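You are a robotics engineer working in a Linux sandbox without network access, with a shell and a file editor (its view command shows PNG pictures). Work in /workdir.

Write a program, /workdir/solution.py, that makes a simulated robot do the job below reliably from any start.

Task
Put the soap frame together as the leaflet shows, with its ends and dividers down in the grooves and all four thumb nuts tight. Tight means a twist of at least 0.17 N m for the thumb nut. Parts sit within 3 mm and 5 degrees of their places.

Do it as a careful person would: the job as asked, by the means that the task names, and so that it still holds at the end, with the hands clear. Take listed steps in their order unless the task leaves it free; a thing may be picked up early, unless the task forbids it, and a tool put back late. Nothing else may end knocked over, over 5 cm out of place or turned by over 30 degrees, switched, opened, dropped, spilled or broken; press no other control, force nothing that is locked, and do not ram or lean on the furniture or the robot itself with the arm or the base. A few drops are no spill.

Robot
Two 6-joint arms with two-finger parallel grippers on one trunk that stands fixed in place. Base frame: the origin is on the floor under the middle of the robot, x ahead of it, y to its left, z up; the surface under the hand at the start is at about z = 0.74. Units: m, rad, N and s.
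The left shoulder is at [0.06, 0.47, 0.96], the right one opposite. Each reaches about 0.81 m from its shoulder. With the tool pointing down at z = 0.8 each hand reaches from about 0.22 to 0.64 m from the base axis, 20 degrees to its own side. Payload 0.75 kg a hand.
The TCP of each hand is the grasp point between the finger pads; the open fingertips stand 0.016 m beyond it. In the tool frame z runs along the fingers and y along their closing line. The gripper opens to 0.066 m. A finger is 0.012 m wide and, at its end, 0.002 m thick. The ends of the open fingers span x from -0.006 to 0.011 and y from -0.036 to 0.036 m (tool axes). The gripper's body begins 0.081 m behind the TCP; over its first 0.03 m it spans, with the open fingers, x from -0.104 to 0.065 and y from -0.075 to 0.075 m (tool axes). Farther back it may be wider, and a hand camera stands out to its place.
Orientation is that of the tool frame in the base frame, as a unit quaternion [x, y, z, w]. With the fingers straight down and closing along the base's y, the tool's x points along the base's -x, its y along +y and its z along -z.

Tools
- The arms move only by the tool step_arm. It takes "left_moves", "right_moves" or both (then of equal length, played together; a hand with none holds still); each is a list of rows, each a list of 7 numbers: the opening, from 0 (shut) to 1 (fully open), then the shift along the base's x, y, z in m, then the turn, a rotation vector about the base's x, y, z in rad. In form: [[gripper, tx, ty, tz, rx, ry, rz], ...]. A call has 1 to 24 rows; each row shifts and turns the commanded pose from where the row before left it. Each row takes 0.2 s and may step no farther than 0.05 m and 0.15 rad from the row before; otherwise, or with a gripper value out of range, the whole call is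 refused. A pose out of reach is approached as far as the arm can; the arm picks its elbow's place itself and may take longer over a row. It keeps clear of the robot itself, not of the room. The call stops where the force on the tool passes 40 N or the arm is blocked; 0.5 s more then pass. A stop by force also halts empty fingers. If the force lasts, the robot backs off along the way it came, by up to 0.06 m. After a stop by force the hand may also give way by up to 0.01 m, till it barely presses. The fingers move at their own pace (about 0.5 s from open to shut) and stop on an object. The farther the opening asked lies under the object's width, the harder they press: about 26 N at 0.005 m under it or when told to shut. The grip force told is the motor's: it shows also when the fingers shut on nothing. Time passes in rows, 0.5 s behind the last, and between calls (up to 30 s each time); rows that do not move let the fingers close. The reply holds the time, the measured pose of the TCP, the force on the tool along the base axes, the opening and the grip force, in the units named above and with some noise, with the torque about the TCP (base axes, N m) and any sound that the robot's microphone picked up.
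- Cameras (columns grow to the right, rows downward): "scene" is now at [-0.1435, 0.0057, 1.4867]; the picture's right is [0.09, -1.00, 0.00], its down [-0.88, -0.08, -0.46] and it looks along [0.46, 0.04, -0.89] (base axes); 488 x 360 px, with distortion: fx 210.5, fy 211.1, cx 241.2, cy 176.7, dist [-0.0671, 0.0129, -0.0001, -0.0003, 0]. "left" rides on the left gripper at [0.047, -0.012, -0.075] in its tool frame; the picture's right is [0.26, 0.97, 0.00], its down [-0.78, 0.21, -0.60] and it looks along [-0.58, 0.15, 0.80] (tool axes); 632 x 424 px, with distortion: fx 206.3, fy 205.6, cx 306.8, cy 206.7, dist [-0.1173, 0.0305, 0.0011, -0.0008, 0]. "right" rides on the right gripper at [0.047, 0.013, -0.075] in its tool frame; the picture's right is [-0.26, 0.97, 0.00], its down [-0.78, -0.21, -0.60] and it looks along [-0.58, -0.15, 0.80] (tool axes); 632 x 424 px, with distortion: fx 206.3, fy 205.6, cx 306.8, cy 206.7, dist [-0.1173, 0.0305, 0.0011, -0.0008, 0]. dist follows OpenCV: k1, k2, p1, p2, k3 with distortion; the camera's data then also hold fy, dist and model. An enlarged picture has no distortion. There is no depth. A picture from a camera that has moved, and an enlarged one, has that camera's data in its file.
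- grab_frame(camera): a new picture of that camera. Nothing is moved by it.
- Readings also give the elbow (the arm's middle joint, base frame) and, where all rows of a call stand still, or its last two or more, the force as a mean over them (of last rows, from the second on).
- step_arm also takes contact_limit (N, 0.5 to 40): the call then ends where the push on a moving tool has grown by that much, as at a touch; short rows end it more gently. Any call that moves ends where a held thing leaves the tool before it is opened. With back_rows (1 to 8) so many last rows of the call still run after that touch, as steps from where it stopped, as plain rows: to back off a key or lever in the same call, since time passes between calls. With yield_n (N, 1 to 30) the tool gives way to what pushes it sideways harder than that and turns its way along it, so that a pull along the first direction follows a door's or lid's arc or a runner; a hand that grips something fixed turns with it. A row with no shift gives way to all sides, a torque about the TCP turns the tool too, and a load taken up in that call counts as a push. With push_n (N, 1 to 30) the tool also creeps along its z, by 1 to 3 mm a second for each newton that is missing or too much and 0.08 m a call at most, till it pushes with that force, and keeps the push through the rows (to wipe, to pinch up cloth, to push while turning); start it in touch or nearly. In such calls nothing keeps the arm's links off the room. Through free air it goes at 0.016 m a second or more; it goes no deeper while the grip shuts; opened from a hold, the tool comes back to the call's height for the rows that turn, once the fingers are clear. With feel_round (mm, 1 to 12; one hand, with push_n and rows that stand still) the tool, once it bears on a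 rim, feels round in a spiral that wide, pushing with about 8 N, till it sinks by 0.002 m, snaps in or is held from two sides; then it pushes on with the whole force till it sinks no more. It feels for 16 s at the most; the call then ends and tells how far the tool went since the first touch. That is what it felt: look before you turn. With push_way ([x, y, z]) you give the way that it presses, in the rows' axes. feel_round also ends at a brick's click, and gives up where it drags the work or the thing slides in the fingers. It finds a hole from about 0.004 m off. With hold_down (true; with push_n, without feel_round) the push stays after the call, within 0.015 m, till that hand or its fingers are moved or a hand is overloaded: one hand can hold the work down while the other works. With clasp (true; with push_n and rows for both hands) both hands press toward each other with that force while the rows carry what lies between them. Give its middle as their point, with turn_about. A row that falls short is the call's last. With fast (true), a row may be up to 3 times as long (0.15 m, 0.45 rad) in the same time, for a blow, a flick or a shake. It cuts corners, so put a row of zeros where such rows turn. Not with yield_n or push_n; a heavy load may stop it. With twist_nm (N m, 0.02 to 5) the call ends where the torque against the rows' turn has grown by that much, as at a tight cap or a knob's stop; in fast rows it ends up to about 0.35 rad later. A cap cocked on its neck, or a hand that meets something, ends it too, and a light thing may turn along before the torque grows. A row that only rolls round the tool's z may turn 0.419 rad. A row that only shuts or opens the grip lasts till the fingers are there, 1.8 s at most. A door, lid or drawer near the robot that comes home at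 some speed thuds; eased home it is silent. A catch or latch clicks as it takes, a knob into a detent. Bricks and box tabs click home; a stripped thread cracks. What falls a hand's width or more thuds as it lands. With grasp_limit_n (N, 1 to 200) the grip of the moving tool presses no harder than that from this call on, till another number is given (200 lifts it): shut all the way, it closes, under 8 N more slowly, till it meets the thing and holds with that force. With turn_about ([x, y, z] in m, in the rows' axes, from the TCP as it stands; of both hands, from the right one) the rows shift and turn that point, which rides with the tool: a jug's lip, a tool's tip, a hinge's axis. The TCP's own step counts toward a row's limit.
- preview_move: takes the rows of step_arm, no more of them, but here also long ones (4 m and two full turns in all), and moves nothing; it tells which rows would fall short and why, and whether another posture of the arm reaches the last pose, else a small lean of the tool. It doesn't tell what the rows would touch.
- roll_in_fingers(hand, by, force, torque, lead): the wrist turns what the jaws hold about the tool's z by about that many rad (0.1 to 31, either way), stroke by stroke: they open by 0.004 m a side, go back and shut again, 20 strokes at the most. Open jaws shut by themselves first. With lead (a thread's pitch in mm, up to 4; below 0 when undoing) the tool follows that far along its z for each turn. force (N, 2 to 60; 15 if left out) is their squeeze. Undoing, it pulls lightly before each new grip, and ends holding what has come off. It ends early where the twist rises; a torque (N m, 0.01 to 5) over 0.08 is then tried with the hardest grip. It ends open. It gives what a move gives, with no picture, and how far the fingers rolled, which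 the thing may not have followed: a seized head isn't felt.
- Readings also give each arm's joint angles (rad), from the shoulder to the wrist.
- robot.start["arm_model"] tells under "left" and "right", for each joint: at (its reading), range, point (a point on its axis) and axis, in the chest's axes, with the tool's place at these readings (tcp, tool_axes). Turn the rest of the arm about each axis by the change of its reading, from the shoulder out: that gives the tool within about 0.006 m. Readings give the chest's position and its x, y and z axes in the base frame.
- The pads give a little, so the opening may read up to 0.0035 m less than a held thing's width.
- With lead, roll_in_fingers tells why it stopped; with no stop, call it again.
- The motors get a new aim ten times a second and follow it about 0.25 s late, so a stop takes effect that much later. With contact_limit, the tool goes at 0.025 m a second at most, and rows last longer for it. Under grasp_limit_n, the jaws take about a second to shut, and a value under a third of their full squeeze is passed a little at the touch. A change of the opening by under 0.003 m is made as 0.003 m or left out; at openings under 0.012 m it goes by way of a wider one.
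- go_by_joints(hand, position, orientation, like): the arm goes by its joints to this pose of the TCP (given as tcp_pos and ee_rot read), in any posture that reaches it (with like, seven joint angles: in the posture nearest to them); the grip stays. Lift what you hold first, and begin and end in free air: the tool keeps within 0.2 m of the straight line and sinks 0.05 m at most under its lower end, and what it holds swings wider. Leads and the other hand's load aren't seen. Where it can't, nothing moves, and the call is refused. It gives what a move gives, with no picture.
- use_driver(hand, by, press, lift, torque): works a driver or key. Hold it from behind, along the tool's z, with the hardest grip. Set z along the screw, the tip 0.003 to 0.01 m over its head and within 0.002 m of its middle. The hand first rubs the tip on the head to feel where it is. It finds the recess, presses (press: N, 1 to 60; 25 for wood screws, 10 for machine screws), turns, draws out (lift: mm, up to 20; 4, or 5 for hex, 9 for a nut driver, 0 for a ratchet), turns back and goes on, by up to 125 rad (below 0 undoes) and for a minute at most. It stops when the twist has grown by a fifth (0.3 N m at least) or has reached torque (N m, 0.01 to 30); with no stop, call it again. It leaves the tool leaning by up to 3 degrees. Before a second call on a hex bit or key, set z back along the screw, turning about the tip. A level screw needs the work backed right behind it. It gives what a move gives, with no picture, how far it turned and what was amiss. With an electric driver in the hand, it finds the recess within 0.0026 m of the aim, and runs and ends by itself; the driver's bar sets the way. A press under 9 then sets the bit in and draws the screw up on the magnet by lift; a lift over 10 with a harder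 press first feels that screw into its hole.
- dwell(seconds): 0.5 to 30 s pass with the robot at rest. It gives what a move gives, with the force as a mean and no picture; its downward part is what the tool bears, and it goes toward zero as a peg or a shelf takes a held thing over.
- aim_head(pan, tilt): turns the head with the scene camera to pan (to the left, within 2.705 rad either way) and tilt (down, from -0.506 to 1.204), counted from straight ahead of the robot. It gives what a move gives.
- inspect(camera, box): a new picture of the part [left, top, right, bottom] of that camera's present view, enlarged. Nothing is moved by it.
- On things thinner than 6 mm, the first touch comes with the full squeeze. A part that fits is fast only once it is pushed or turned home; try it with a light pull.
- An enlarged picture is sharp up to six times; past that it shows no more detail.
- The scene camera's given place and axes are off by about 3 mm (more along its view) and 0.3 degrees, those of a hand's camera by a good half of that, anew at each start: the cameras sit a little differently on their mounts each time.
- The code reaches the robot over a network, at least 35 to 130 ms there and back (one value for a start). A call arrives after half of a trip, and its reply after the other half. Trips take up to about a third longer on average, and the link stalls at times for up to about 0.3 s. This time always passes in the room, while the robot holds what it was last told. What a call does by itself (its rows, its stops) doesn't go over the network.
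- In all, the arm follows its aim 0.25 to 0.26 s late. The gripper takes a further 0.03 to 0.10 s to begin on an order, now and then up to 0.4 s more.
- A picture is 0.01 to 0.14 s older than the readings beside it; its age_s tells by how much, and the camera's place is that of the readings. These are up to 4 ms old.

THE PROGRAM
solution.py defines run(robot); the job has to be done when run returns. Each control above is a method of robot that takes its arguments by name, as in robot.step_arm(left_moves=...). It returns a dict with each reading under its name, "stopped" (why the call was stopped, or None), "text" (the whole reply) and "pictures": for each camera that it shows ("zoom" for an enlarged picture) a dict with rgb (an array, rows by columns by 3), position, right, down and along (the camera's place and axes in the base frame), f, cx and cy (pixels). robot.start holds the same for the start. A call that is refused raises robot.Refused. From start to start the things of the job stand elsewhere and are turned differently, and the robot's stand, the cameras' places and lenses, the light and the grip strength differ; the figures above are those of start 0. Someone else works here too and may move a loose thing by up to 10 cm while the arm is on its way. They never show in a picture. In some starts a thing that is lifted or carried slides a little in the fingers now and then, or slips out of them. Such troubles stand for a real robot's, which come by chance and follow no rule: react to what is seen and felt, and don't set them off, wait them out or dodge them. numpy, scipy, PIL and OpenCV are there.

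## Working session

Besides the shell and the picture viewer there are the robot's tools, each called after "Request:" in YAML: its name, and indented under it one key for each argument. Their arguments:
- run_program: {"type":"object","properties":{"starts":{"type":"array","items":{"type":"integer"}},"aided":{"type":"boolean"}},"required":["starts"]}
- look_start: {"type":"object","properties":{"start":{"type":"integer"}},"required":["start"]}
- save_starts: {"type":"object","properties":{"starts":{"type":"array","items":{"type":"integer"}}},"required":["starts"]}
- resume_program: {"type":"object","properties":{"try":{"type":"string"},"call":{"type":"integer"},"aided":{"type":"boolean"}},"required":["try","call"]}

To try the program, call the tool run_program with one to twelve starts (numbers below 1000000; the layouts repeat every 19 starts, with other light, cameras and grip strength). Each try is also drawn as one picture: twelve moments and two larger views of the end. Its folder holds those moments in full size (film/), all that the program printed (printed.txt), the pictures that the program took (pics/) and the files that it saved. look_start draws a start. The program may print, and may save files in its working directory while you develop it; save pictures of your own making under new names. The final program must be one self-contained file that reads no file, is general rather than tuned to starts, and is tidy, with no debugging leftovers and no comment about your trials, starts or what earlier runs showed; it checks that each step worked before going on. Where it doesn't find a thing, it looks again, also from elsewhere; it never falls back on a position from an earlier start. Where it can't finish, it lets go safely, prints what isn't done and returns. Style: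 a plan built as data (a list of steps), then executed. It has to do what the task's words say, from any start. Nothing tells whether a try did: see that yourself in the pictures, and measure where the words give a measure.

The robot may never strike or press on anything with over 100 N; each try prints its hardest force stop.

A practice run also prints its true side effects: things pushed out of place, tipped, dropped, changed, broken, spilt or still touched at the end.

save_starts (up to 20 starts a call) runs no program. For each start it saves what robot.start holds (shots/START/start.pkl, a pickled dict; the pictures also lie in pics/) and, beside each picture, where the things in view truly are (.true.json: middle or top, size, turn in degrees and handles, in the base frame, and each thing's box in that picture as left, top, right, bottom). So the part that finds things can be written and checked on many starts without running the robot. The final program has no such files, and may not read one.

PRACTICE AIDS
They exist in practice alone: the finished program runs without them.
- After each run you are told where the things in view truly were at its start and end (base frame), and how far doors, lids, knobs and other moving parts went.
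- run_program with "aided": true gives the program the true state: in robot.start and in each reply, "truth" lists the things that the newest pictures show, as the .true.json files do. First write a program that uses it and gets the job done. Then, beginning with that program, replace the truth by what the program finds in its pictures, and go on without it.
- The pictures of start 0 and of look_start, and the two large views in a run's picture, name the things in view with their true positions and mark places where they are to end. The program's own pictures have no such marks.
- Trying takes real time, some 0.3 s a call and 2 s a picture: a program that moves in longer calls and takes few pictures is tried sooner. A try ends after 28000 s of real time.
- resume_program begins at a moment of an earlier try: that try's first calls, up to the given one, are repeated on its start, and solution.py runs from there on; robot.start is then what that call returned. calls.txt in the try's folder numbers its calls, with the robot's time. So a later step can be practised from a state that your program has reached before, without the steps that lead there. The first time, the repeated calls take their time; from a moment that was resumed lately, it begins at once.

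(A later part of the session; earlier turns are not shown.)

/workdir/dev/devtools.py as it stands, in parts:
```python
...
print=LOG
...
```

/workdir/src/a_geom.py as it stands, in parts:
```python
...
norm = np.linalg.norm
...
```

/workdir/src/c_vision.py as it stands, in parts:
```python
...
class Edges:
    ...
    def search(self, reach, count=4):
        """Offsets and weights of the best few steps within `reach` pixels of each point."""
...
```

```bash
cd /workdir; cp -r src /tmp/src_023; for d in runs/023_start*; do echo "## $d"; grep -E "^[0-9]+ (place|screw_down|find_kit|bring_within|survey |stand_clear).*:|CAUGHT|slid,|dragged|led " $d/detail.txt | grep -v "survey lost" | cut -c1-120 | tr -s ' ' | tr '\n' ';'; echo; done; python3 - <<'EOF'
import re,glob,numpy as np
V=[]
for f in glob.glob('runs/023_start*/detail.txt'):
    for l in open(f):
        if 'closed in' in l: V.append([float(x) for x in re.search(r'\[(.*)\]',l).group(1).split()])
V=np.array(V);print(len(V),np.percentile(np.linalg.norm(V[:,:3],axis=1),[50,90,99,100]))
EOF
```

```text
## runs/023_start39
84 settled in 7 [ 0.1 -0.1 76.7 -0.1 -0. 0. ] sunk [-0.4 0.6 68.7 0.3 0.2 0.1];95 settled in 3 [ 0.1 -0.6 59.2 -0.4 -0. -0.2] sunk [ 0.5 -0.9 53.7 -0.2 -0.1 0.1];133 settled in 2 [-0.6 0.9 76.7 0.5 -0.1 0. ] sunk [ 0.2 -0.1 67.7 -0.1 -0.5 0.1];143 settled in 2 [-0.7 0.8 58.3 0.4 -0.2 0.1] sunk [-0.4 0.7 51.2 0.1 -0.5 0.1];192 dragged [ 3.1 10.9 0.4 0.1 0.4 1.7];193 led [2.6 4.8 0.3 0.4 0.2 1. ];201 slid, off by [-8.6 -1.1 -0. 0. 0. -3.3];252 settled in 4 [ 1.5 0. 64.2 0.2 -0.7 0.1] sunk [-1.3 -0.2 54.8 0.2 0.7 0.2];312 settled in 3 [ 1.3 0.7 64.6 0.4 -0.4 -0. ] sunk [ 0.8 0.1 56.4 0.2 0.1 -0. ];377 settled in 8 [ 0.4 0.7 63.8 0.2 -0.3 0. ] sunk [-2. 0.2 54.8 0.1 0.9 0.1];437 settled in 3 [ 1. 0.4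 64. 0.1 -0.7 -0.3] sunk [-1.9 -0.8 56.3 -0.1 0.2 -0.1];500 settled in 6 [ 1.1 -0.1 64.5 0.1 -0.8 0.2] sunk [-0. -0.4 57.5 -0. -0.1 -0.2];503 CAUGHT;517 settled in 8 [ 3. 1. 64.8 0.3 -0.5 -0.2] sunk [ 0.4 0.2 54.8 -0. 0.6 0. ];563 settled in 3 [-0.2 -0.5 16.7 -0.2 -0.1 -0.6] sunk [ 0.3 0.6 11.5 0.5 -0.2 -0.6];563 CAUGHT;573 settled in 4 [-0.2 -1.3 18.4 0.1 0.9 -0.2] sunk [ 0.4 -1.8 12.2 0.6 0.8 0.1];573 CAUGHT;584 settled in 5 [-0.1 -0.5 18. -0.7 0.6 0.3] sunk [ 0.1 1.1 11.7 -0.1 0.6 0.3];584 CAUGHT;594 settled in 4 [ 0.2 -0.4 17. -0.2 -0.8 -0. ] sunk [ 0.3 -0.1 8. 0.5 -0.9 -0.1];613 settled in 2 [ 0.2 0.2 -0.2 -0.4 0.2 -0.2] nut z 6.65 sh 0.82 T[0.401, 0.086, 0.843]25,0;627 settled in 4 [-0.2 0.3 0.2 0. 0. 0.3] nut z 5.67 sh 0.80 T[0.4, 0.086, 0.842]78,0;638 settled in 2 [-0.2 0.3 -0.1 -0.4 0.1 -0. ] nut z 5.54 sh 0.79 T[0.399, 0.087, 0.841]130,0;650 settled in 2 [-0.5 0.2 0. -0.5 0. 0.8] nut z 4.17 sh 0.73 T[0.398, 0.087, 0.84]180,0;661 settled in 2 [ 0. -0.5 0.1 -0.3 0. 0.6] nut z 3.60 sh 0.83 T[0.396, 0.088, 0.84]-128,0;677 settled in 6 [-0.4 0. -0.6 -0.2 0.2 -0.6] nut z 2.55 sh 0.75 T[0.394, 0.089, 0.839]-76,0;686 settled in 0 [-0.2 -0.2 -0.7 -0.1 0.4 -0.3] nut z 2.33 sh 0.77 T[0.394, 0.089, 0.838]-26,0;698 settled in 2 [-0.4 -0.5 -0.1 -0.2 0.2 -0.1] nut z 0.85 sh 0.84 T[0.394, 0.089, 0.837]23,0;780 settled in 1 [ 0.2 -0.3 16. -0.1 -0.8 0.2] sunk [-1.5 2.7 11.7 0.5 -0.5 0.3];780 CAUGHT;790 settled in 4 [ 0.7 -1.1 16.5 -0.3 -0.6 -0.6] sunk [ 0.4 0.5 6.7 0.8 -0. -0.4];811 settled in 4 [-0.2 -0.1 0.2 -0.4 0.3 -0.7] nut z 6.33 sh 0.80 T[0.513, 0.309, 0.843]111,0;821 settled in 0 [ 0.1 -0.4 0.1 -0.3 -0.1 -0.1] nut z 5.41 sh 0.79 T[0.512, 0.309, 0.842]162,0;831 settled in 1 [ 0.1 -0.2 -0.6 0. -0.1 1.1] nut z 4.63 sh 0.82 T[0.511, 0.31, 0.841]-148,0;846 settled in 5 [ 0.1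 -0.2 -0. -0.1 -0.3 0.8] nut z 3.56 sh 0.78 T[0.511, 0.31, 0.84]-97,0;858 settled in 3 [ 0.3 -0.1 0. -0. 0. 0.4] nut z 2.66 sh 0.74 T[0.511, 0.31, 0.84]-43,0;870 settled in 2 [ 0.1 0. -0.6 -0.1 0. 0. ] nut z 1.85 sh 0.75 T[0.511, 0.31, 0.839]10,0;887 settled in 2 [ 0.1 -0.2 -1.1 0.1 0.2 -0.5] nut z 1.11 sh 0.81 T[0.51, 0.31, 0.838]60,0;921 settled in 3 [ 0.5 -0.4 -0.1 -0.2 0.4 -0.5] nut z -0.26 sh 0.81 T[0.51, 0.31, 0.837]110,0;974 settled in 8 [-0.1 -0.1 15.2 0. 0.2 0.6] sunk [-1.1 -0.5 12.5 -0. 0.5 0.7];974 CAUGHT;985 settled in 5 [ 0.9 0.3 17.5 -0. -0.4 -3.3] sunk [-0.3 0.2 8.2 -0.4 0.2 -3.4];1006 settled in 2 [ 0.3 -0.2 0.6 0. 0.5 -0.7] nut z 6.33 sh 0.75 T[0.335, 0.153, 0.843]-98,0;1018 settled in 2 [-0.6 0.2 0.2 0.1 0.2 -0.5] nut z 5.67 sh 0.76 T[0.335, 0.153, 0.842]-46,0;1030 settled in 3 [-0.7 0.3 0.7 -0.3 0.3 -0.6] nut z 4.85 sh 0.78 T[0.335, 0.153, 0.841]4,0;1041 settled in 1 [ 0.3 -0.5 -0.4 -0.3 -0. 0.1] nut z 3.80 sh 0.78 T[0.335, 0.153, 0.84]53,0;1051 settled in 1 [ 0.1 0.2 -0. -0.2 -0.2 0.5] nut z 3.07 sh 0.77 T[0.335, 0.153, 0.84]106,0;1064 settled in 3 [ 0.4 0.2 -0.9 -0.1 -0. 0.4] nut z 2.27 sh 0.74 T[0.334, 0.154, 0.839]158,0;1074 settled in 1 [-0.3 0.3 0.8 -0. -0.4 0.2] nut z 1.24 sh 0.77 T[0.334, 0.154, 0.838]-152,0;1109 settled in 2 [-0.6 0.1 -0.5 0.3 0.1 -0.1] nut z 0.30 sh 0.71 T[0.333, 0.154, 0.837]-100,0;1157 place fourth nut: the nut is not seen where it was thought to be;1202 settled in 5 [ 0.2 -0.6 15. -0.5 -0.6 0.2] sunk [ 0.2 1. 8.4 0.3 -0.6 0.4];1225 settled in 6 [ 1.4 -1. -2.3 0.3 -0.3 0.6] nut z 6.93 sh 0.69 T[0.567, 0.243, 0.843]51,0;1241 settled in 6 [ 0.3 0.2 2.2 0.3 -0.1 0.7] nut z 5.66 sh 0.71 T[0.568, 0.242, 0.842]104,0;1255 settled in 5 [-0.1 0.5 -0.1 -0.1 0.2 -0.4] nut z 5.72 sh 0.70 T[0.567, 0.243, 0.841]157,0;1268 settled in 3 [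 0.2 -0.2 -0.2 0.2 0.6 -0.4] nut z 3.73 sh 0.68 T[0.567, 0.243, 0.84]-153,0;1279 settled in 2 [-0.5 -0.1 -0.2 -0.1 -0.4 0.7] nut z 3.72 sh 0.72 T[0.566, 0.245, 0.84]-102,0;1291 settled in 2 [-0.2 0.3 -0.2 0.1 -0.3 0.2] nut z 2.05 sh 0.64 T[0.566, 0.245, 0.839]-49,0;1302 settled in 1 [-0.5 -0. 0.4 0.3 -0.7 0.6] nut z 2.15 sh 0.70 T[0.566, 0.246, 0.838]2,0;1318 settled in 6 [-0.3 0.2 -0.4 0.2 -0.4 0.3] nut z 0.27 sh 0.69 T[0.566, 0.246, 0.837]53,0;
## runs/023_start41
36 settled in 4 [ 0.7 0.7 77.1 0.3 -0.2 -0. ] sunk [-0.9 -1.3 67.9 -0.8 0.4 -0.1];50 settled in 6 [ 0.3 0.7 59.4 0.3 -0.4 0. ] sunk [-0.6 -1.1 51. -0.5 0.1 -0.1];87 settled in 4 [-0.4 -0.8 76.3 -0.4 0.1 -0. ] sunk [ 0.7 0.9 68.5 0.4 -0.2 -0.2];102 settled in 7 [-0.4 -1.2 60.2 -0.3 0.1 -0.2] sunk [ 0.9 0.5 51.7 0.6 -0.2 -0.2];138 settled in 1 [ 0.8 -0.4 63.6 -0.1 -0.4 -0.2] sunk [-2. 1. 54. 0.3 0.8 -0.3];176 settled in 2 [ 0.4 -0.6 63.6 0.2 0.2 -0. ] sunk [-1.7 1.3 55.5 0.7 0.9 -0. ];216 settled in 2 [ 1.4 -0.4 64.5 -0.1 -0.5 -0.2] sunk [-0.7 0.2 56.2 0.3 0.5 -0.2];277 settled in 4 [ 1.1 -0.3 64.7 0. -0.2 0. ] sunk [-1.7 0.9 54.9 0.5 1. -0.2];344 settled in 8 [-1.8 1.2 65.8 0.2 0.8 -0.1] sunk [ 1.1 -0.7 55.7 -0.4 -0.4 -0. ];386 settled in 2 [ 0.5 1.2 17.4 0.5 -0.6 0.7] sunk [ 0.5 -1.2 10.1 -0.6 -0.4 0.7];409 settled in 5 [0.5 0.1 0. 0.3 0.3 0.4] nut z 5.94 sh 0.86 T[0.394, 0.337, 0.843]134,0;421 settled in 2 [-0.7 -0. 0.4 0.2 -0.3 0.6] nut z 5.61 sh 0.81 T[0.394, 0.337, 0.842]-175,0;432 settled in 2 [ 0.1 -0. -0.2 0.4 -0.2 0.4] nut z 4.70 sh 0.82 T[0.394, 0.337, 0.841]-126,0;444 settled in 2 [-0. -0.4 -1. -0.1 -0.2 -0.6] nut z 3.89 sh 0.79 T[0.394, 0.337, 0.84]-73,0;455 settled in 2 [ 0.1 -0.4 0. -0.3 -0. -0.5] nut z 2.82 sh 0.75 T[0.393, 0.337, 0.84]-22,0;466 settled in 1 [-0.1 -0.5 -0.2 0.1 -0.3 -0.4] nut z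 2.48 sh 0.76 T[0.393, 0.337, 0.839]27,0;478 settled in 3 [-0. -0.5 -0. 0.2 -0.3 -0.4] nut z 1.15 sh 0.79 T[0.393, 0.337, 0.838]79,0;512 settled in 3 [ 0.2 -0.4 -0.4 0.2 0.1 -0.4] nut z 0.23 sh 0.84 T[0.393, 0.337, 0.837]134,0;563 settled in 0 [-0.2 0.2 16. 0.4 0.8 -0.4] sunk [ 0. -0.4 11.3 0.2 0.5 -0.4];563 CAUGHT;577 settled in 8 [-0.9 0.9 17.8 0.6 0. -0.5] sunk [ 0.1 -0.1 5.2 -0.1 -0.9 -0.8];602 settled in 6 [-1.2 -0.6 0.7 -0.1 0.1 0.1] nut z 6.19 sh 0.74 T[0.484, 0.104, 0.843]5,0;615 settled in 3 [ 0. -0.3 1. -0.4 -0.1 -0.8] nut z 5.10 sh 0.71 T[0.481, 0.104, 0.842]61,0;630 settled in 6 [-1.3 -0.2 2.7 -0.3 0.1 -0.3] nut z 4.68 sh 0.78 T[0.481, 0.104, 0.841]112,0;645 settled in 5 [-0.6 -0. 0.5 -0.4 0.2 -0.1] nut z 3.22 sh 0.67 T[0.478, 0.103, 0.84]161,0;660 settled in 6 [-1.8 1.2 -0.1 -0.9 -0.6 -0.4] nut z 2.78 sh 0.72 T[0.477, 0.103, 0.84]-147,0;676 settled in 6 [-2.5 1.5 3.1 -0.2 -0.4 0.2] nut z 1.10 sh 0.73 T[0.474, 0.102, 0.839]-90,0;709 settled in 3 [-0.5 -0.1 -0.6 0. -0.4 0.5] nut z 1.15 sh 0.74 T[0.471, 0.102, 0.838]-37,0;746 settled in 6 [-1.4 0.4 2.7 0.2 -0.5 0.6] nut z -0.52 sh 0.81 T[0.472, 0.102, 0.837]13,0;827 settled in 4 [ 0.2 0.6 16.2 0.4 -0.5 -0.2] sunk [-0. -0.3 11.8 -0.1 -0.4 -0.2];827 CAUGHT;838 settled in 5 [ 0. 0.9 16.8 0.6 -0.1 0. ] sunk [ 0.4 -0.1 8.6 -0.2 -0.1 -0.2];858 settled in 2 [ 0.1 -0.2 -0.2 -0.3 0.5 0.3] nut z 6.77 sh 0.83 T[0.48, 0.335, 0.843]17,0;870 settled in 2 [ 0.3 0.1 -0.6 -0.2 -0.2 -0.6] nut z 5.51 sh 0.81 T[0.479, 0.335, 0.842]68,0;879 settled in 0 [ 0.1 0.2 -0.3 -0.4 -0.2 -0. ] nut z 5.21 sh 0.79 T[0.479, 0.335, 0.841]118,0;893 settled in 4 [-0. -0.2 0.6 -0.2 0.2 -0.1] nut z 3.95 sh 0.77 T[0.479, 0.335, 0.84]173,0;905 settled in 3 [-0.2 0.1 -0.5 -0.3 0.1 -0.3] nut z 3.33 sh 0.81 T[0.477, 0.336, 0.84]-135,0;919 settled in 4 [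 0.3 0.4 -0.3 0.1 -0.1 0.4] nut z 1.64 sh 0.72 T[0.475, 0.336, 0.839]-85,0;941 settled in 2 [-0.5 0.3 -0.1 0.1 -0.2 0.1] nut z 1.57 sh 0.83 T[0.473, 0.336, 0.838]-35,0;965 settled in 1 [ 0.6 0. -0.7 -0.1 -0.1 0.2] nut z 0.41 sh 0.71 T[0.473, 0.336, 0.837]22,0;1005 dragged [-4.1 -1.6 -0.2 0.5 0.7 -2.3];1006 led [-1. -0.7 0.1 0.4 0.5 -1. ];1014 slid, off by [ 1.4 3.1 -0. -0. -0. 2.9];1055 settled in 6 [-0.4 -0.2 17.3 -0.4 0.1 0.4] sunk [ 1.4 0.7 10.4 0.2 -0.4 0.2];1078 settled in 6 [-0.3 0.1 0.3 -0.3 0.1 -0.5] nut z 6.20 sh 0.80 T[0.349, 0.109, 0.843]134,0;1091 settled in 3 [ 0.6 0.1 0.2 -0.1 0.1 -0.2] nut z 5.13 sh 0.77 T[0.347, 0.11, 0.842]-175,0;1100 settled in 0 [-0. -0. 0.8 0.2 -0.1 0.8] nut z 4.36 sh 0.83 T[0.347, 0.11, 0.841]-126,0;1112 settled in 2 [-0.1 -0.1 0.7 0.3 -0.3 0.2] nut z 3.47 sh 0.71 T[0.346, 0.11, 0.84]-72,0;1121 settled in 0 [-0.1 0.3 0.8 0.1 -0.1 0.2] nut z 2.70 sh 0.75 T[0.346, 0.11, 0.84]-20,0;1135 settled in 4 [-0.2 0.5 0.8 -0.1 -0.3 0.1] nut z 1.80 sh 0.76 T[0.345, 0.11, 0.839]30,0;1151 settled in 0 [0.3 0.6 0.9 0. 0.1 0.8] nut z 0.97 sh 0.76 T[0.345, 0.11, 0.838]81,0;1183 settled in 1 [ 0.2 -0.3 -0.9 0.5 0.3 0.6] nut z 0.07 sh 0.79 T[0.345, 0.11, 0.837]135,0;
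## runs/023_start42
42 settled in 7 [ 0. 0.6 76.5 0.5 -0.4 -0. ] sunk [-0.1 -1.3 68.1 -0.7 -0.1 0.1];52 settled in 2 [ 0.3 1. 59.8 0.4 -0. -0.1] sunk [-0.3 -0.6 52. -0.5 0.3 -0. ];90 settled in 2 [-0.3 -1.3 77.6 -0.4 0.2 -0.1] sunk [ 0.1 -0.2 69.7 0.3 -0. -0.1];101 settled in 3 [-0.4 -1.2 59.7 -0.7 0.3 -0. ] sunk [-0.1 0.7 51.7 0.1 0.1 0.1];145 settled in 6 [ 1. 0.4 63.7 0.2 -0.3 0. ] sunk [-0.7 0.2 54.9 0.2 0.7 0. ];193 settled in 7 [ 1.4 0.1 64.1 -0.2 -0.6 0.2] sunk [-1.4 0.7 55.3 0.3 0.6 0.2];255 settled in 2 [ 0.9 -0.3 63.7 -0.2 -0.7 0. ] sunk [-1.7 -0. 55.5 0. 0.4 0.1];317 settled in 1 [ 1.1 -0.1 64. 0. -0.5 -0. ] sunk [-1.5 0.5 55.1 0.3 0.7 0.1];385 settled in 4 [ 1.3 -0.3 64.9 0.1 -0.7 -0.1] sunk [-1.3 0.2 54.9 0.4 0.4 -0.1];428 settled in 1 [ 0.1 -1. 16.4 -0.2 0. -0.2] sunk [-0. 1.1 9.3 1. 0.1 -0.1];450 settled in 5 [-0. 0.6 0.4 -0.5 0.2 0.4] nut z 6.10 sh 0.85 T[0.388, 0.332, 0.843]103,0;462 settled in 2 [ 0.2 -0.3 -0.3 0. -0.1 0.1] nut z 5.28 sh 0.87 T[0.388, 0.332, 0.842]155,0;472 settled in 1 [-0.4 -0.1 -0. -0.1 -0.3 0.8] nut z 4.46 sh 0.86 T[0.387, 0.332, 0.841]-154,0;484 settled in 2 [ 0. 0.3 -0.2 0.1 0.4 0. ] nut z 3.50 sh 0.85 T[0.387, 0.332, 0.84]-102,0;493 settled in 0 [ 0.3 0.2 0.5 -0.2 0. -0.1] nut z 2.94 sh 0.82 T[0.387, 0.332, 0.84]-50,0;503 settled in 0 [ 0.4 0.1 0.6 -0.2 -0.6 0.5] nut z 1.83 sh 0.80 T[0.387, 0.332, 0.839]0,0;519 settled in 1 [ 0.3 -0.2 -0. 0.2 -0.4 0.2] nut z 1.86 sh 0.81 T[0.386, 0.332, 0.838]48,0;539 settled in 3 [ 0.3 -0.4 0.1 0.1 -0.1 0.3] nut z 0.44 sh 0.86 T[0.386, 0.332, 0.837]106,0;598 settled in 8 [ 0.4 -0.3 18.2 0.1 -0.5 1.2] sunk [-0.3 -0.2 11.8 0.1 -0.1 1.1];598 CAUGHT;609 settled in 5 [ 0.9 0.1 18.7 0.2 -0.8 1.2] sunk [ 0.2 -0.5 10.2 -0. -0. 1.2];629 settled in 1 [-0.2 -0.2 0.6 -0.1 0.3 -0.5] nut z 6.27 sh 0.82 T[0.367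, 0.082, 0.843]-176,0;641 settled in 2 [ 0.7 -0.4 -0.1 0.1 0.2 0. ] nut z 5.07 sh 0.84 T[0.367, 0.082, 0.842]-127,0;653 settled in 3 [ 0.1 -0.6 0.1 0.2 -0.1 0.3] nut z 4.54 sh 0.82 T[0.367, 0.082, 0.841]-72,0;665 settled in 2 [-0.5 0.3 0.7 0.2 -0.4 0.4] nut z 3.49 sh 0.86 T[0.367, 0.082, 0.84]-19,0;675 settled in 1 [ 0.1 0. -0.6 -0. 0. 0.1] nut z 2.88 sh 0.85 T[0.364, 0.083, 0.84]31,0;686 settled in 1 [ 0.3 -0.1 0.2 0.3 0. -0.1] nut z 1.74 sh 0.84 T[0.363, 0.083, 0.839]81,0;704 settled in 1 [ 0. -0.1 0.3 0.3 0.1 -0.1] nut z 0.95 sh 0.86 T[0.364, 0.083, 0.838]137,0;736 settled in 1 [ 0.3 -0. -0.6 0.2 -0.1 0. ] nut z 0.04 sh 0.81 T[0.363, 0.083, 0.837]-171,0;762 settled in 3 [ 0.1 0.6 -1.1 -0. 0. -0. ] nut z 0.14 sh 0.83 T[0.363, 0.083, 0.837]176,0;802 settled in 3 [ 0.2 -1.4 17.2 -0.5 0. 0.7] sunk [ 0.8 0.8 9.5 0.4 -0.2 0.8];822 settled in 1 [ 0.3 -0.3 0.1 0.2 0.5 0.1] nut z 7.35 sh 0.82 T[0.465, 0.293, 0.843]26,0;833 settled in 1 [-0.1 0.1 -0.3 0.2 0.1 0.3] nut z 5.86 sh 0.77 T[0.465, 0.293, 0.842]78,0;845 settled in 3 [-0.1 0.1 -0.8 0.2 0.1 -0.2] nut z 5.60 sh 0.80 T[0.465, 0.294, 0.841]131,0;856 settled in 1 [ 0.3 0. 0.8 0.1 -0.2 0.5] nut z 4.25 sh 0.82 T[0.465, 0.294, 0.84]-179,0;868 settled in 3 [ 0.5 0.4 0.2 0.1 -0.1 -0. ] nut z 3.89 sh 0.81 T[0.465, 0.294, 0.84]-129,0;879 settled in 1 [ 0.1 0.3 -0.1 -0.1 -0.4 0.8] nut z 2.58 sh 0.73 T[0.465, 0.294, 0.839]-74,0;894 settled in 6 [ 0.7 0.3 0.2 -0.2 0.1 0.8] nut z 2.31 sh 0.81 T[0.464, 0.294, 0.838]-21,0;905 settled in 1 [-0.3 -0.5 -0.3 -0.3 -0.2 0.3] nut z 1.21 sh 0.72 T[0.463, 0.294, 0.837]31,0;931 place fourth nut: the right fingers do not get round the nut;954 place fourth nut: the right fingers do not get round the nut;992 settled in 2 [ 0.4 -0.1 16.4 -0. 0. 0.8] sunk [-0.6 -1.1 11.8 -0.3 0.6 1. ];992 CAUGHT;999 settled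 in 1 [ 0.6 0.1 17.2 0. -0.6 1.1] sunk [-0.2 0.6 12.3 0.2 -0.1 1.2];999 CAUGHT;1010 settled in 5 [ 0.4 0.1 15.1 0. -0.2 -0. ] sunk [ 0.3 0.5 9.4 0. 0.2 -0.1];1030 settled in 1 [-0.4 0.2 0.6 0. -0.1 -0.4] nut z 6.10 sh 0.68 T[0.283, 0.121, 0.843]117,0;1040 settled in 0 [-0.2 -0.1 0.4 0.1 -0.3 0.3] nut z 5.25 sh 0.68 T[0.283, 0.121, 0.842]166,0;1051 settled in 2 [ 0.2 0.2 -0.8 0.1 -0.2 0.4] nut z 4.81 sh 0.66 T[0.282, 0.122, 0.841]-139,0;1061 settled in 0 [ 0.2 0.1 -0.2 0.1 -0.5 0.4] nut z 3.68 sh 0.69 T[0.282, 0.122, 0.84]-87,0;1072 settled in 2 [ 0.3 -0.1 -0.3 -0. 0. 0.3] nut z 2.79 sh 0.69 T[0.281, 0.122, 0.84]-37,0;1082 settled in 0 [ 0.4 0. 0.2 -0.2 -0.3 0.6] nut z 1.92 sh 0.73 T[0.281, 0.122, 0.839]14,0;1100 settled in 5 [-0.5 0.4 0.2 0. -0.4 0.6] nut z 1.07 sh 0.72 T[0.281, 0.122, 0.838]65,0;1134 settled in 1 [ 0.2 -0.3 -0.2 0.2 -0.1 0.5] nut z 0.34 sh 0.67 T[0.281, 0.122, 0.837]116,0;1161 settled in 4 [-0.2 0.6 -0. -0. -0.3 0.1] nut z 0.27 sh 0.65 T[0.281, 0.122, 0.837]104,0;
## runs/023_start43
37 settled in 4 [ 0.7 0.9 76.9 0.6 -0.3 -0. ] sunk [-1.1 -0.9 66.3 -0.2 0.6 -0. ];48 settled in 3 [ 0.7 0.7 59.1 0.2 0.1 0.1] sunk [-0.8 -0.3 49.3 -0.3 0.6 0.1];92 settled in 6 [-0.3 -0.2 77.1 -0.6 -0. 0.1] sunk [ 1.1 1.3 68.9 0.1 -0.7 -0.1];102 settled in 2 [-0.7 -0.6 60.7 -0.2 -0.1 -0. ] sunk [-0.1 -0. 52.6 0.2 -0.5 -0. ];163 settled in 4 [ 0.6 -1. 63.7 -0.2 -0.5 0.2] sunk [-0.4 1. 55.4 0.4 0.2 0.1];203 settled in 6 [ 0.3 0.4 63.5 -0.1 -0.6 0.3] sunk [-1.2 -0.8 58.8 -0.4 -0.3 0.2];203 CAUGHT;217 settled in 8 [-0. -0.4 62.6 0.1 0.2 0. ] sunk [-1.5 -0.8 58.5 -0.4 0.5 -0. ];217 CAUGHT;227 settled in 4 [ 0.5 0.7 63.9 0.1 -0.2 -0. ] sunk [-1.8 -0.7 56. -0.5 0.5 -0.1];286 settled in 1 [ 0.8 -0.8 63.4 -0.3 -0.3 0. ] sunk [-0.6 0.9 56.5 0.2 0.4 0.1];326 settled in 2 [-0.6 -0.9 64.9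 -0.8 0.1 -0.3] sunk [ 0.8 1.2 56.7 0. -0.5 -0.4];366 settled in 0 [-0.7 -0.7 63.6 0.1 0.5 0.2] sunk [ 0.7 1. 53.9 0.9 -0.1 0.3];418 settled in 8 [ 1.7 -0.3 20.3 -0.1 -0.5 0.8] sunk [0.1 0.5 5.9 0.1 0.4 0.9];441 settled in 4 [-0.6 0.5 0.4 -0. -0.3 -0.3] nut z 6.52 sh 0.80 T[0.383, 0.15, 0.843]48,0;453 settled in 2 [ 0.2 0.6 -0.5 -0.1 0. -0.3] nut z 5.73 sh 0.82 T[0.383, 0.149, 0.842]100,0;463 settled in 1 [ 0.2 0.4 0.1 -0.1 0. 0.2] nut z 4.82 sh 0.76 T[0.382, 0.149, 0.841]150,0;478 settled in 5 [-0.3 0.1 -0.9 0.3 -0.2 0.3] nut z 3.90 sh 0.77 T[0.381, 0.149, 0.84]-157,0;489 settled in 2 [ 0.3 0.2 -0.3 0. 0.1 0.1] nut z 2.95 sh 0.75 T[0.38, 0.15, 0.84]-105,0;501 settled in 2 [ 0.2 -0.1 -0.3 0.4 0.1 0.2] nut z 2.28 sh 0.78 T[0.379, 0.15, 0.839]-55,0;514 settled in 4 [ 0.4 0.1 0.1 -0.1 -0. -0.2] nut z 1.08 sh 0.72 T[0.379, 0.15, 0.838]-5,0;546 settled in 1 [-0. -0. -0.4 0. -0.1 0.3] nut z 0.60 sh 0.74 T[0.379, 0.15, 0.837]46,0;598 settled in 5 [ 0.1 -0.1 15.5 -0.3 0.1 0.6] sunk [-0.2 -0.8 10.2 -0.2 0.3 0.6];621 settled in 6 [-0.9 0.9 1.7 -0.3 -0.1 0.4] nut z 6.94 sh 0.65 T[0.472, -0.082, 0.843]178,0;633 settled in 2 [-0.1 0.5 0.3 0.1 -0.2 0. ] nut z 5.41 sh 0.65 T[0.471, -0.083, 0.842]-128,0;643 settled in 1 [-0.1 0.3 0.5 -0.2 -0.2 -0.2] nut z 4.89 sh 0.60 T[0.471, -0.084, 0.841]-76,0;659 settled in 6 [-0.7 -0.1 0.6 0.4 -0.3 0.2] nut z 3.48 sh 0.66 T[0.47, -0.084, 0.84]-26,0;673 settled in 5 [-0.3 0.1 0.3 0.2 -0.1 0.2] nut z 3.04 sh 0.65 T[0.47, -0.084, 0.84]25,0;689 settled in 6 [ 0. 0.3 -0.5 0.2 0.1 0. ] nut z 1.48 sh 0.64 T[0.469, -0.085, 0.839]77,0;715 settled in 2 [-0.2 -0.5 0.5 0.5 -0.1 0.3] nut z 1.74 sh 0.63 T[0.469, -0.085, 0.838]128,0;738 settled in 3 [-0.4 0. 1.2 -0.1 0. 0.1] nut z -0.31 sh 0.75 T[0.469, -0.085, 0.837]177,0;812 settled in 2 [ 0.6 0.9 17.7 0.6 -0.9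 -0.4] sunk [-0.6 -0.4 11. 0. -0.5 -0.4];831 settled in 1 [-0.5 -0.1 -0.2 -0.2 -0.1 -0. ] nut z 6.36 sh 0.75 T[0.468, 0.149, 0.843]166,0;842 settled in 1 [ 0.1 0.3 -0.3 -0.2 -0.2 -0. ] nut z 5.34 sh 0.71 T[0.468, 0.149, 0.842]-145,0;852 settled in 1 [ 0.2 0.5 0.1 0.1 -0. 0.1] nut z 4.63 sh 0.81 T[0.468, 0.149, 0.841]-91,0;863 settled in 1 [ 0.3 -0.3 -0.4 0.3 -0.3 -0.1] nut z 3.46 sh 0.67 T[0.468, 0.149, 0.84]-39,0;875 settled in 3 [-0.4 -0.4 -0. -0.3 -0.3 -0.6] nut z 2.91 sh 0.81 T[0.467, 0.149, 0.84]10,0;888 settled in 3 [-0. 0.5 0.8 -0.2 -0. 0.1] nut z 1.54 sh 0.75 T[0.467, 0.149, 0.839]61,0;913 settled in 3 [-0.5 -0.1 0. -0. -0.2 -0.3] nut z 1.10 sh 0.74 T[0.467, 0.149, 0.838]116,0;950 settled in 6 [-0.3 -0.2 0.1 0. -0. -0.1] nut z 0.15 sh 0.71 T[0.466, 0.15, 0.837]168,0;974 dragged [-17.6 -11.1 -0.3 -0.2 0.5 -2.3];975 led [-17.7 -10.9 -0.2 -0.7 0.3 -2.2];983 slid, off by [-14.6 18.7 -0. -0. -0. 2.9];991 dragged [-6.5 -2. -0.2 0.4 0.2 -1.8];992 led [-3.9 -3.5 -0.2 -0. 0.4 -0.9];1000 slid, off by [-6.5 2.7 0. 0. 0. 2. ];1031 settled in 4 [ 0.7 -0. 16.7 -0.1 0.1 0.5] sunk [-0.4 0.1 9.1 0.4 0.6 0.5];1048 settled in 0 [-0.3 0.1 -0.2 0.5 0. -0. ] nut z 6.06 sh 0.77 T[0.312, -0.061, 0.843]-165,0;1062 settled in 4 [-0. 0.3 0.1 -0.1 -0.1 -0.4] nut z 5.32 sh 0.77 T[0.312, -0.061, 0.842]-112,0;1075 settled in 4 [ 0.2 -0.3 0.2 0.3 0.1 0.2] nut z 4.60 sh 0.69 T[0.312, -0.061, 0.841]-60,0;1091 settled in 6 [ 0.5 -0.6 -1.3 0.3 0.4 0.2] nut z 3.59 sh 0.74 T[0.312, -0.061, 0.84]-9,0;1103 settled in 3 [-0.7 0.1 1. -0.1 0.1 0.4] nut z 2.80 sh 0.77 T[0.312, -0.061, 0.84]41,0;1119 settled in 6 [-0. 0.2 -0. -0.1 -0. 0.1] nut z 1.73 sh 0.72 T[0.312, -0.061, 0.839]97,0;1139 settled in 2 [-0. -0. 0.2 -0.1 -0.1 -0.4] nut z 1.50 sh 0.75 T[0.312, -0.061, 0.838]150,0;1165 settled in 2 [ 0.1 0.1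 -0.5 0.2 -0.5 -0.2] nut z 0.01 sh 0.78 T[0.311, -0.061, 0.837]-159,0;
< truncated lines 10-17 >
...0.843]38,0;634 settled in 2 [ 0.4 0. 0.1 -0.2 0.1 -0.3] nut z 5.30 sh 0.73 T[0.43, -0.065, 0.842]89,0;647 settled in 4 [-0.2 0. 1. 0.1 0. 0.7] nut z 4.92 sh 0.63 T[0.429, -0.065, 0.841]140,0;659 settled in 2 [-0.1 -0.1 0.5 0.1 -0.4 0.5] nut z 3.46 sh 0.71 T[0.43, -0.066, 0.84]-168,0;669 settled in 1 [ 0.1 0.6 0. 0.3 -0.4 0.7] nut z 3.49 sh 0.66 T[0.429, -0.066, 0.84]-118,0;681 settled in 2 [0.5 0.1 0.3 0.1 0. 0.2] nut z 1.74 sh 0.73 T[0.429, -0.066, 0.839]-64,0;704 settled in 6 [ 0.4 -1. -2.1 0.7 -0.1 0.7] nut z 1.63 sh 0.69 T[0.429, -0.066, 0.838]-12,0;726 settled in 1 [ 0.1 -0. 0.3 0.4 -0.3 0.5] nut z 0.17 sh 0.74 T[0.43, -0.066, 0.837]39,0;756 place third nut: an arm was stopped: stopped in row 4 (right hand): the held thing left the tool; the commanded pose;799 settled in 7 [ 0.7 0.1 16.7 0.5 -0.1 -1.8] sunk [ 0.6 -1. 14.3 0.3 0.2 -2. ];799 CAUGHT;811 settled in 6 [ 0.4 -0.1 16.9 0.3 -0.2 1.9] sunk [ 0.2 -0.5 12.7 0.4 -0.1 1.9];811 CAUGHT;822 settled in 5 [ 0.3 -0.2 16.2 0.6 -0.5 2.5] sunk [ 0.1 0.6 10.9 0.6 -0.4 2.5];845 settled in 4 [-0.6 0.3 0.8 -0.1 -0.1 0.1] nut z 6.25 sh 0.83 T[0.405, 0.167, 0.843]-176,0;858 settled in 3 [-0.6 -0. -0.1 -0.5 0.1 0.5] nut z 5.45 sh 0.86 T[0.404, 0.168, 0.842]-124,0;872 settled in 5 [-0.4 0.1 1.2 -0.5 -0.2 0.7] nut z 4.50 sh 0.82 T[0.403, 0.169, 0.841]-70,0;883 settled in 1 [-0.2 0.1 0.1 -0.4 -0.4 0.2] nut z 3.81 sh 0.83 T[0.403, 0.169, 0.84]-17,0;893 settled in 1 [-0.3 0.4 1. -0.1 0.2 -0.1] nut z 2.90 sh 0.85 T[0.403, 0.169, 0.84]33,0;906 settled in 3 [-0.3 -0.7 -0.3 -0.1 -0. 0.3] nut z 2.15 sh 0.81 T[0.403, 0.169, 0.839]86,0;917 settled in 2 [-0.4 0. 0.2 -0.3 0. -0.2] nut z 1.21 sh 0.83 T[0.402, 0.17, 0.838]139,0;950 settled in 1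 [-0.1 0. 0.4 -0.6 -0. 0.3] nut z 0.34 sh 0.84 T[0.401, 0.17, 0.837]-171,0;991 settled in 2 [ 0.7 -0.9 17.5 -0.1 -0.4 -0.3] sunk [-0.2 -0.3 8.3 0.3 0.2 -0.2];1010 settled in 2 [ 0.6 -0.1 -0.8 0. 0.4 -0.3] nut z 7.08 sh 0.71 T[0.344, -0.073, 0.843]19,0;1022 settled in 2 [ 0.5 -0.2 -1.1 -0.4 0.1 -0.1] nut z 5.25 sh 0.71 T[0.344, -0.073, 0.842]68,0;1035 settled in 4 [-0.1 0.2 1.3 -0.2 0.3 -0.6] nut z 4.82 sh 0.70 T[0.344, -0.074, 0.841]123,0;1049 settled in 4 [ 0.3 -0.4 -1. 0.1 0.5 -0.5] nut z 3.60 sh 0.63 T[0.344, -0.074, 0.84]175,0;1063 settled in 5 [ 0.2 -0. -1.2 0.2 0.1 0.1] nut z 3.46 sh 0.67 T[0.344, -0.074, 0.84]-134,0;1078 settled in 5 [-0.5 -0.4 -0.1 0.2 -0.4 0.9] nut z 1.59 sh 0.66 T[0.344, -0.074, 0.839]-83,0;1100 settled in 1 [ 0.2 0.5 0.6 -0.2 -0.3 -0.1] nut z 1.49 sh 0.73 T[0.344, -0.074, 0.838]-28,0;1129 settled in 2 [-0.1 0.4 -0.2 0.3 -0.1 0.5] nut z -0.11 sh 0.71 T[0.344, -0.074, 0.837]24,0;1152 settled in 3 [ 0.4 -0.3 -0. -0.1 0.1 -0.1] nut z 0.52 sh 0.59 T[0.344, -0.074, 0.837]11,0;
## runs/023_start52
36 settled in 4 [ 0. 0.1 75.4 0.3 -0.2 0.1] sunk [ 0.3 -0.3 71.5 0.1 -0.3 0.1];36 CAUGHT;50 settled in 8 [-0.9 1.7 78.9 0.8 0.3 0.1] sunk [-0.5 0. 68.4 -0.1 -0.2 0.1];58 settled in 0 [-0.7 1. 61.3 0.1 0.1 -0.1] sunk [ 0.4 -0.5 51.3 -1. -0.5 -0. ];102 settled in 7 [ 0.5 -0.8 78. -0. -0.1 -0. ] sunk [-1.9 2. 63.9 1. 0.4 0.1];115 settled in 5 [ 0.3 -0.9 60.9 -0.5 -0.4 -0.2] sunk [ 0.5 0.5 52.1 0.2 -0.1 -0.1];140 dragged [ 6.2 12.1 -0. 0.7 0.3 2.1];141 led [ 2. -0.7 0.3 0.3 -0. 0.4];149 slid, off by [ 4.2 -0.3 -0. 0. -0. -2.3];197 settled in 7 [ 0.3 0.1 63.4 -0.1 -0.1 0. ] sunk [-2.1 -0.8 55.7 -0.2 0.5 -0. ];242 settled in 6 [-0.1 1.1 63.6 0.8 -0.2 0. ] sunk [-0.4 1.9 60.1 0.6 -0.3 -0. ];242 CAUGHT;255 settled in 7 [-0.6 1.2 64.4 0.6 0.5 0.1] sunk [ 2.1 -1.8 53.1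 -0.5 -0. 0. ];319 settled in 4 [ 1.1 0.7 64.9 0.2 -0.4 0. ] sunk [ 0.2 0. 55.5 -0. 0.4 0.3];378 settled in 1 [ 1. 0.2 64. 0.1 -0.3 -0.1] sunk [ 0. 0.2 54.9 -0. 0.4 -0. ];442 settled in 4 [ 1.3 0. 65.1 0.2 -0.9 -0.1] sunk [-2.3 -0. 56.6 0.3 0.3 -0.1];520 settled in 1 [ 0.2 -1.1 16.7 -0.4 -0.2 0.5] sunk [ 0.4 0.8 8.9 0.6 -0.1 0.5];537 settled in 0 [ 0. 0.3 -0.8 0.1 0.3 0.2] nut z 6.06 sh 0.85 T[0.475, 0.224, 0.843]-106,0;548 settled in 1 [-0.2 -0.3 -0.3 -0. -0.1 0.3] nut z 5.08 sh 0.81 T[0.474, 0.224, 0.842]-53,0;560 settled in 3 [ 0. -0.2 0. 0.1 -0.4 0.5] nut z 4.41 sh 0.83 T[0.475, 0.224, 0.841]-1,0;572 settled in 2 [ 0.1 -0.4 0.1 0.2 0.3 -0.4] nut z 3.30 sh 0.85 T[0.475, 0.224, 0.84]50,0;581 settled in 0 [ 0.3 0.4 -0. 0.1 -0.2 0.2] nut z 2.54 sh 0.77 T[0.474, 0.224, 0.84]100,0;591 settled in 0 [-0.1 0. 0.4 0. -0.8 -0. ] nut z 1.49 sh 0.79 T[0.474, 0.224, 0.839]152,0;616 settled in 1 [ 0. -0.1 -0. 0.4 -0.5 0.3] nut z 0.80 sh 0.73 T[0.474, 0.224, 0.838]-158,0;650 settled in 1 [ 0.1 0.6 0.9 0.1 -0.5 0.1] nut z -0.09 sh 0.83 T[0.474, 0.224, 0.837]-109,0;700 settled in 6 [-0.1 0.1 15.4 0.2 0.4 1.3] sunk [-2. -1.5 12.3 -0.2 1.1 1.3];700 CAUGHT;713 settled in 7 [ 1.1 0.6 16.9 0.2 -0.9 -0.1] sunk [ 0.3 -0.5 9.9 -0.2 -0.2 -0.2];734 settled in 2 [ 0.4 -0.5 -0.3 0.2 -0.2 -0. ] nut z 6.39 sh 0.57 T[0.326, 0.023, 0.843]-59,0;749 settled in 5 [-0.2 0.3 1. 0.1 -0.1 -0.5] nut z 5.42 sh 0.62 T[0.326, 0.023, 0.842]-8,0;759 settled in 1 [-0.2 0.1 0.4 -0. -0.1 0.2] nut z 4.65 sh 0.62 T[0.324, 0.024, 0.841]41,0;771 settled in 2 [-0.1 0.1 1.2 -0.2 -0.1 0.6] nut z 3.72 sh 0.58 T[0.323, 0.024, 0.84]97,0;783 settled in 3 [ 0.1 0.4 0.8 -0.4 0.4 0.4] nut z 3.66 sh 0.63 T[0.322, 0.025, 0.84]150,0;796 settled in 3 [-0.3 -0.7 -0.2 -0.3 -0. 0.5] nut z 2.09 sh 0.71 T[0.321, 0.025, 0.839]-159,0;808 settled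 in 3 [-0.5 0.5 0.3 -0.3 -0.2 1.1] nut z 1.25 sh 0.63 T[0.321, 0.025, 0.838]-108,0;843 settled in 5 [ 0.1 0.2 -0.1 -0. 0.2 0.1] nut z 0.47 sh 0.74 T[0.319, 0.026, 0.837]-50,0;921 settled in 1 [ 0.4 -0.7 16.2 0.1 0.4 0.8] sunk [-0. 0.8 8.8 0.8 0.5 0.7];940 settled in 2 [ 0.5 -0.3 1.1 0.1 0.3 -0. ] nut z 6.60 sh 0.75 T[0.519, 0.148, 0.843]-26,0;952 settled in 2 [ 0.2 -0.5 -0.4 0.1 0.2 0.1] nut z 5.49 sh 0.69 T[0.519, 0.148, 0.842]32,0;962 settled in 1 [ 0.4 0.1 0. 0.1 -0. 0.1] nut z 4.86 sh 0.72 T[0.519, 0.148, 0.841]86,0;975 settled in 3 [-0.4 0.3 0.5 0.1 -0.3 -0.3] nut z 3.67 sh 0.73 T[0.519, 0.147, 0.84]137,0;987 settled in 3 [ 0.6 -0.1 -1.1 0.3 -0.1 -0.4] nut z 3.33 sh 0.74 T[0.519, 0.148, 0.84]-173,0;1001 settled in 4 [ 0.1 0.6 0.3 0.1 -0.2 -0.4] nut z 2.06 sh 0.65 T[0.519, 0.148, 0.839]-120,0;1016 settled in 6 [ 0.9 -0.5 -1.7 0.3 -0. -0.2] nut z 1.73 sh 0.72 T[0.518, 0.149, 0.838]-67,0;1041 settled in 6 [-0.3 0.2 0.9 0.1 -0.2 -0.6] nut z 0.13 sh 0.74 T[0.519, 0.149, 0.837]-18,0;1076 settled in 5 [-0.4 0.2 -0.4 -0.1 -0.1 0.2] nut z 0.90 sh 0.73 T[0.519, 0.149, 0.837]-53,0;1133 settled in 4 [-0.2 -0.8 17.2 0.2 0.2 -2.8] sunk [ 0.4 0.1 7.2 0.6 -0.4 -2.8];1153 settled in 1 [-0.1 -0.1 0.2 0.1 0. -0.4] nut z 6.55 sh 0.76 T[0.273, 0.102, 0.843]-160,0;1165 settled in 2 [-0.4 0.2 -0.4 -0.1 -0.5 0.1] nut z 5.88 sh 0.65 T[0.273, 0.102, 0.842]-110,0;1178 settled in 4 [-0.2 -0.1 0.4 0. 0.1 -0.1] nut z 4.98 sh 0.64 T[0.273, 0.102, 0.841]-57,0;1189 settled in 1 [-0.5 -0.2 0.3 -0.2 -0.5 -0.1] nut z 4.08 sh 0.69 T[0.272, 0.102, 0.84]-5,0;1200 settled in 2 [ 0.3 -0. -0.3 0.1 -0. 0.4] nut z 3.57 sh 0.70 T[0.272, 0.103, 0.84]45,0;1213 settled in 3 [ 0.1 0.5 0.4 0. 0. -0.1] nut z 2.44 sh 0.70 T[0.271, 0.103, 0.839]97,0;1226 settled in 4 [-0.1 -0.1 -0. 0.1 0.1 -0.4] nut z 1.95 sh 0.70 T[0.271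, 0.104, 0.838]150,0;1240 settled in 1 [-0.5 -0.3 0.9 0.4 -0.3 0.2] nut z 0.65 sh 0.69 T[0.271, 0.104, 0.837]-160,0;
## runs/023_start55
34 settled in 2 [ 0.7 -0.4 76.8 -0.2 -0.5 0.2] sunk [-1.3 0.8 69.5 0.1 0.4 0. ];46 settled in 4 [ 0.9 -0.4 59.5 -0.3 -0.6 -0.1] sunk [-1.5 1.1 51.4 0.1 0.4 -0.3];90 settled in 8 [-0.6 0.3 76.9 0.2 0.5 -0.1] sunk [-0.3 0.1 69.8 0.1 -0.1 -0.1];93 CAUGHT;102 settled in 3 [-1.7 0.2 78.3 0.5 0.7 0.1] sunk [ 0.2 -0.9 68.7 0.4 -0.6 -0. ];112 settled in 2 [-1.2 -0.1 60.3 0.3 0.5 0. ] sunk [ 1.1 -0.6 51.8 0.2 -0.6 0. ];151 settled in 5 [ 0.2 1.8 65.4 0.9 -0.5 0. ] sunk [-0.9 -0.1 57.4 -0.2 -0.2 0.1];198 settled in 8 [ 0. 0.8 64.6 0.2 -0.2 -0.1] sunk [-0.9 -1. 52.8 -0.8 -0.1 0. ];255 settled in 0 [ 0.7 0.8 63.8 -0.2 -0.3 0.2] sunk [-0.6 -1.2 55.1 -1.2 0.2 0.1];317 settled in 4 [-0.7 -1.2 64.4 -0.7 0.3 0. ] sunk [ 1.2 0.1 56.2 0.1 -0.1 -0.1];383 settled in 7 [ 0.6 1.5 66.1 0.4 -0.5 -0.1] sunk [ 0.1 -0.8 54. -0.8 -0.2 -0.2];433 settled in 7 [ 0.8 -0.2 17.1 -0.1 -0.3 -0.1] sunk [ 0.1 0.2 11.2 0.1 0.2 0. ];433 CAUGHT;444 settled in 5 [ 1.2 -0.5 17.8 -0.2 -0.5 0.2] sunk [-0.4 0.4 8.1 0.4 0.7 0.1];463 settled in 2 [ 0.4 -0.1 -0.6 0.1 0.1 0.1] nut z 7.01 sh 0.85 T[0.316, 0.217, 0.843]1,0;473 settled in 0 [ 0.1 -0.1 -1. -0.6 -0.3 -0.1] nut z 5.62 sh 0.83 T[0.316, 0.216, 0.842]55,0;484 settled in 2 [-0. -0.2 -0.4 -0. -0.3 -0.2] nut z 5.39 sh 0.78 T[0.316, 0.216, 0.841]112,0;495 settled in 1 [ 0.1 -0.5 -0.5 -0.3 0. -0.1] nut z 4.22 sh 0.86 T[0.315, 0.217, 0.84]163,0;507 settled in 3 [-0.6 0.2 0. -0.2 -0.1 0.4] nut z 3.16 sh 0.81 T[0.315, 0.217, 0.84]-146,0;517 settled in 0 [-0.1 0.1 0.7 -0. -0.5 0.1] nut z 2.52 sh 0.77 T[0.315, 0.217, 0.839]-95,0;532 settled in 6 [-0.1 0.6 -0.1 0.1 -0.2 -0.5] nut z 1.93 sh 0.75 T[0.315, 0.217, 0.838]-41,0;548 settled in 2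 [ 0.3 -0.3 0.2 0.1 -0.4 -0.9] nut z 0.62 sh 0.80 T[0.314, 0.217, 0.837]9,0;621 settled in 1 [ 1.1 0. 17.7 0.4 -0.3 1. ] sunk [-0.6 0.5 11.7 0.4 0.4 1.1];621 CAUGHT;630 settled in 3 [ 0.4 0. 16.3 0.5 -0.2 1.9] sunk [-1.3 0.5 12.2 0.5 -0. 1.9];630 CAUGHT;644 settled in 8 [ 0.4 -0.3 15.6 -0.2 -0.5 -0.1] sunk [-1. 0.6 6. -0. 0.4 -0.2];663 settled in 2 [ 0. 0.4 0.2 0.2 -0.3 -0.4] nut z 6.57 sh 0.78 T[0.564, 0.228, 0.843]-35,0;677 settled in 4 [ 0.4 -0.5 0.6 0.4 0.3 0.1] nut z 5.37 sh 0.69 T[0.564, 0.228, 0.842]15,0;688 settled in 2 [-0.4 0.3 -1.1 0.4 -0.1 -0.7] nut z 4.87 sh 0.80 T[0.564, 0.23, 0.841]71,0;701 settled in 3 [ 0.3 -0.2 -0.1 0.4 0.1 -0.1] nut z 3.80 sh 0.72 T[0.564, 0.23, 0.84]123,0;716 settled in 6 [ 0.2 -0.6 -1.5 0. 0.1 -0.2] nut z 3.23 sh 0.69 T[0.564, 0.23, 0.84]173,0;731 settled in 5 [ 0.3 -0.5 -0.5 -0. 0.1 0.6] nut z 2.07 sh 0.66 T[0.564, 0.23, 0.839]-136,0;742 settled in 2 [-0.2 -0.3 1. -0.1 -0.3 -0.2] nut z 1.36 sh 0.79 T[0.563, 0.233, 0.838]-81,0;773 settled in 3 [-0.2 0.2 0.3 0.1 0. -0.6] nut z 0.37 sh 0.67 T[0.563, 0.235, 0.837]-29,0;795 place third nut: the nut is not seen where it was thought to be;862 settled in 2 [ 1.8 -0.5 17.3 -0.1 -1.2 0.3] sunk [-0.5 0.6 6.8 0.5 0.3 0.3];881 settled in 2 [ 0.1 -0.3 0.9 0.2 -0.4 -0.7] nut z 6.04 sh 0.82 T[0.339, 0.302, 0.843]48,0;893 settled in 2 [ 0.6 0.2 -0.3 -0. -0.2 -0.5] nut z 5.39 sh 0.75 T[0.339, 0.302, 0.842]98,0;902 settled in 0 [-0.3 -0.1 0.7 0.5 -0.6 1.4] nut z 4.28 sh 0.78 T[0.339, 0.302, 0.841]151,0;914 settled in 2 [-0.3 0.1 -0.1 -0.1 -0.3 -1. ] nut z 3.64 sh 0.80 T[0.339, 0.302, 0.84]-158,0;924 settled in 1 [ 0. -0.6 0.7 -0. -0.3 0.4] nut z 2.42 sh 0.78 T[0.338, 0.302, 0.84]-109,0;935 settled in 1 [-0.5 0.1 -0.3 0.3 0.2 0.8] nut z 1.94 sh 0.74 T[0.339, 0.302, 0.839]-55,0;951 settled in 4 [ 0.2 0.5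 0.2 -0.3 0.3 0.5] nut z 0.72 sh 0.79 T[0.339, 0.302, 0.838]-1,0;982 settled in 2 [ 0.5 0. -0.2 -0. 0.1 0.3] nut z 0.87 sh 0.75 T[0.338, 0.302, 0.838]-102,0;1070 settled in 1 [ 0.6 -0.5 16.9 -0. 0.2 0.7] sunk [-0.6 -0.1 11. 0.2 0.9 0.7];1088 settled in 1 [ 0.6 -0.2 0.2 0.1 0. -0.5] nut z 6.17 sh 0.82 T[0.538, 0.152, 0.843]-76,0;1099 settled in 1 [ 0.1 -0.1 -0.8 0.2 0. 0.3] nut z 5.37 sh 0.75 T[0.538, 0.152, 0.842]-25,0;1111 settled in 3 [-0.5 -0.2 -0.5 0.1 0.1 0.5] nut z 4.56 sh 0.80 T[0.538, 0.152, 0.841]35,0;1124 settled in 3 [-0.3 0.2 -0.8 -0.2 0.1 0.4] nut z 3.63 sh 0.77 T[0.538, 0.152, 0.84]90,0;1138 settled in 5 [ 0.1 -0.7 -1.1 -0. 0.2 0.4] nut z 3.02 sh 0.77 T[0.537, 0.151, 0.84]143,0;1148 settled in 0 [ 0.2 0.5 -0.8 -0.6 -0.2 0.4] nut z 1.78 sh 0.70 T[0.537, 0.151, 0.839]-166,0;1170 settled in 6 [-0.5 -0.7 -0.8 -0.4 0.2 0.6] nut z 1.10 sh 0.83 T[0.536, 0.151, 0.838]-114,0;1207 settled in 6 [-0.8 0.9 1.3 -0.5 -0.1 0.5] nut z 0.21 sh 0.64 T[0.536, 0.151, 0.837]-55,0;
166 [ 1.68967388  3.83920693 21.14713632 30.48015748]
```

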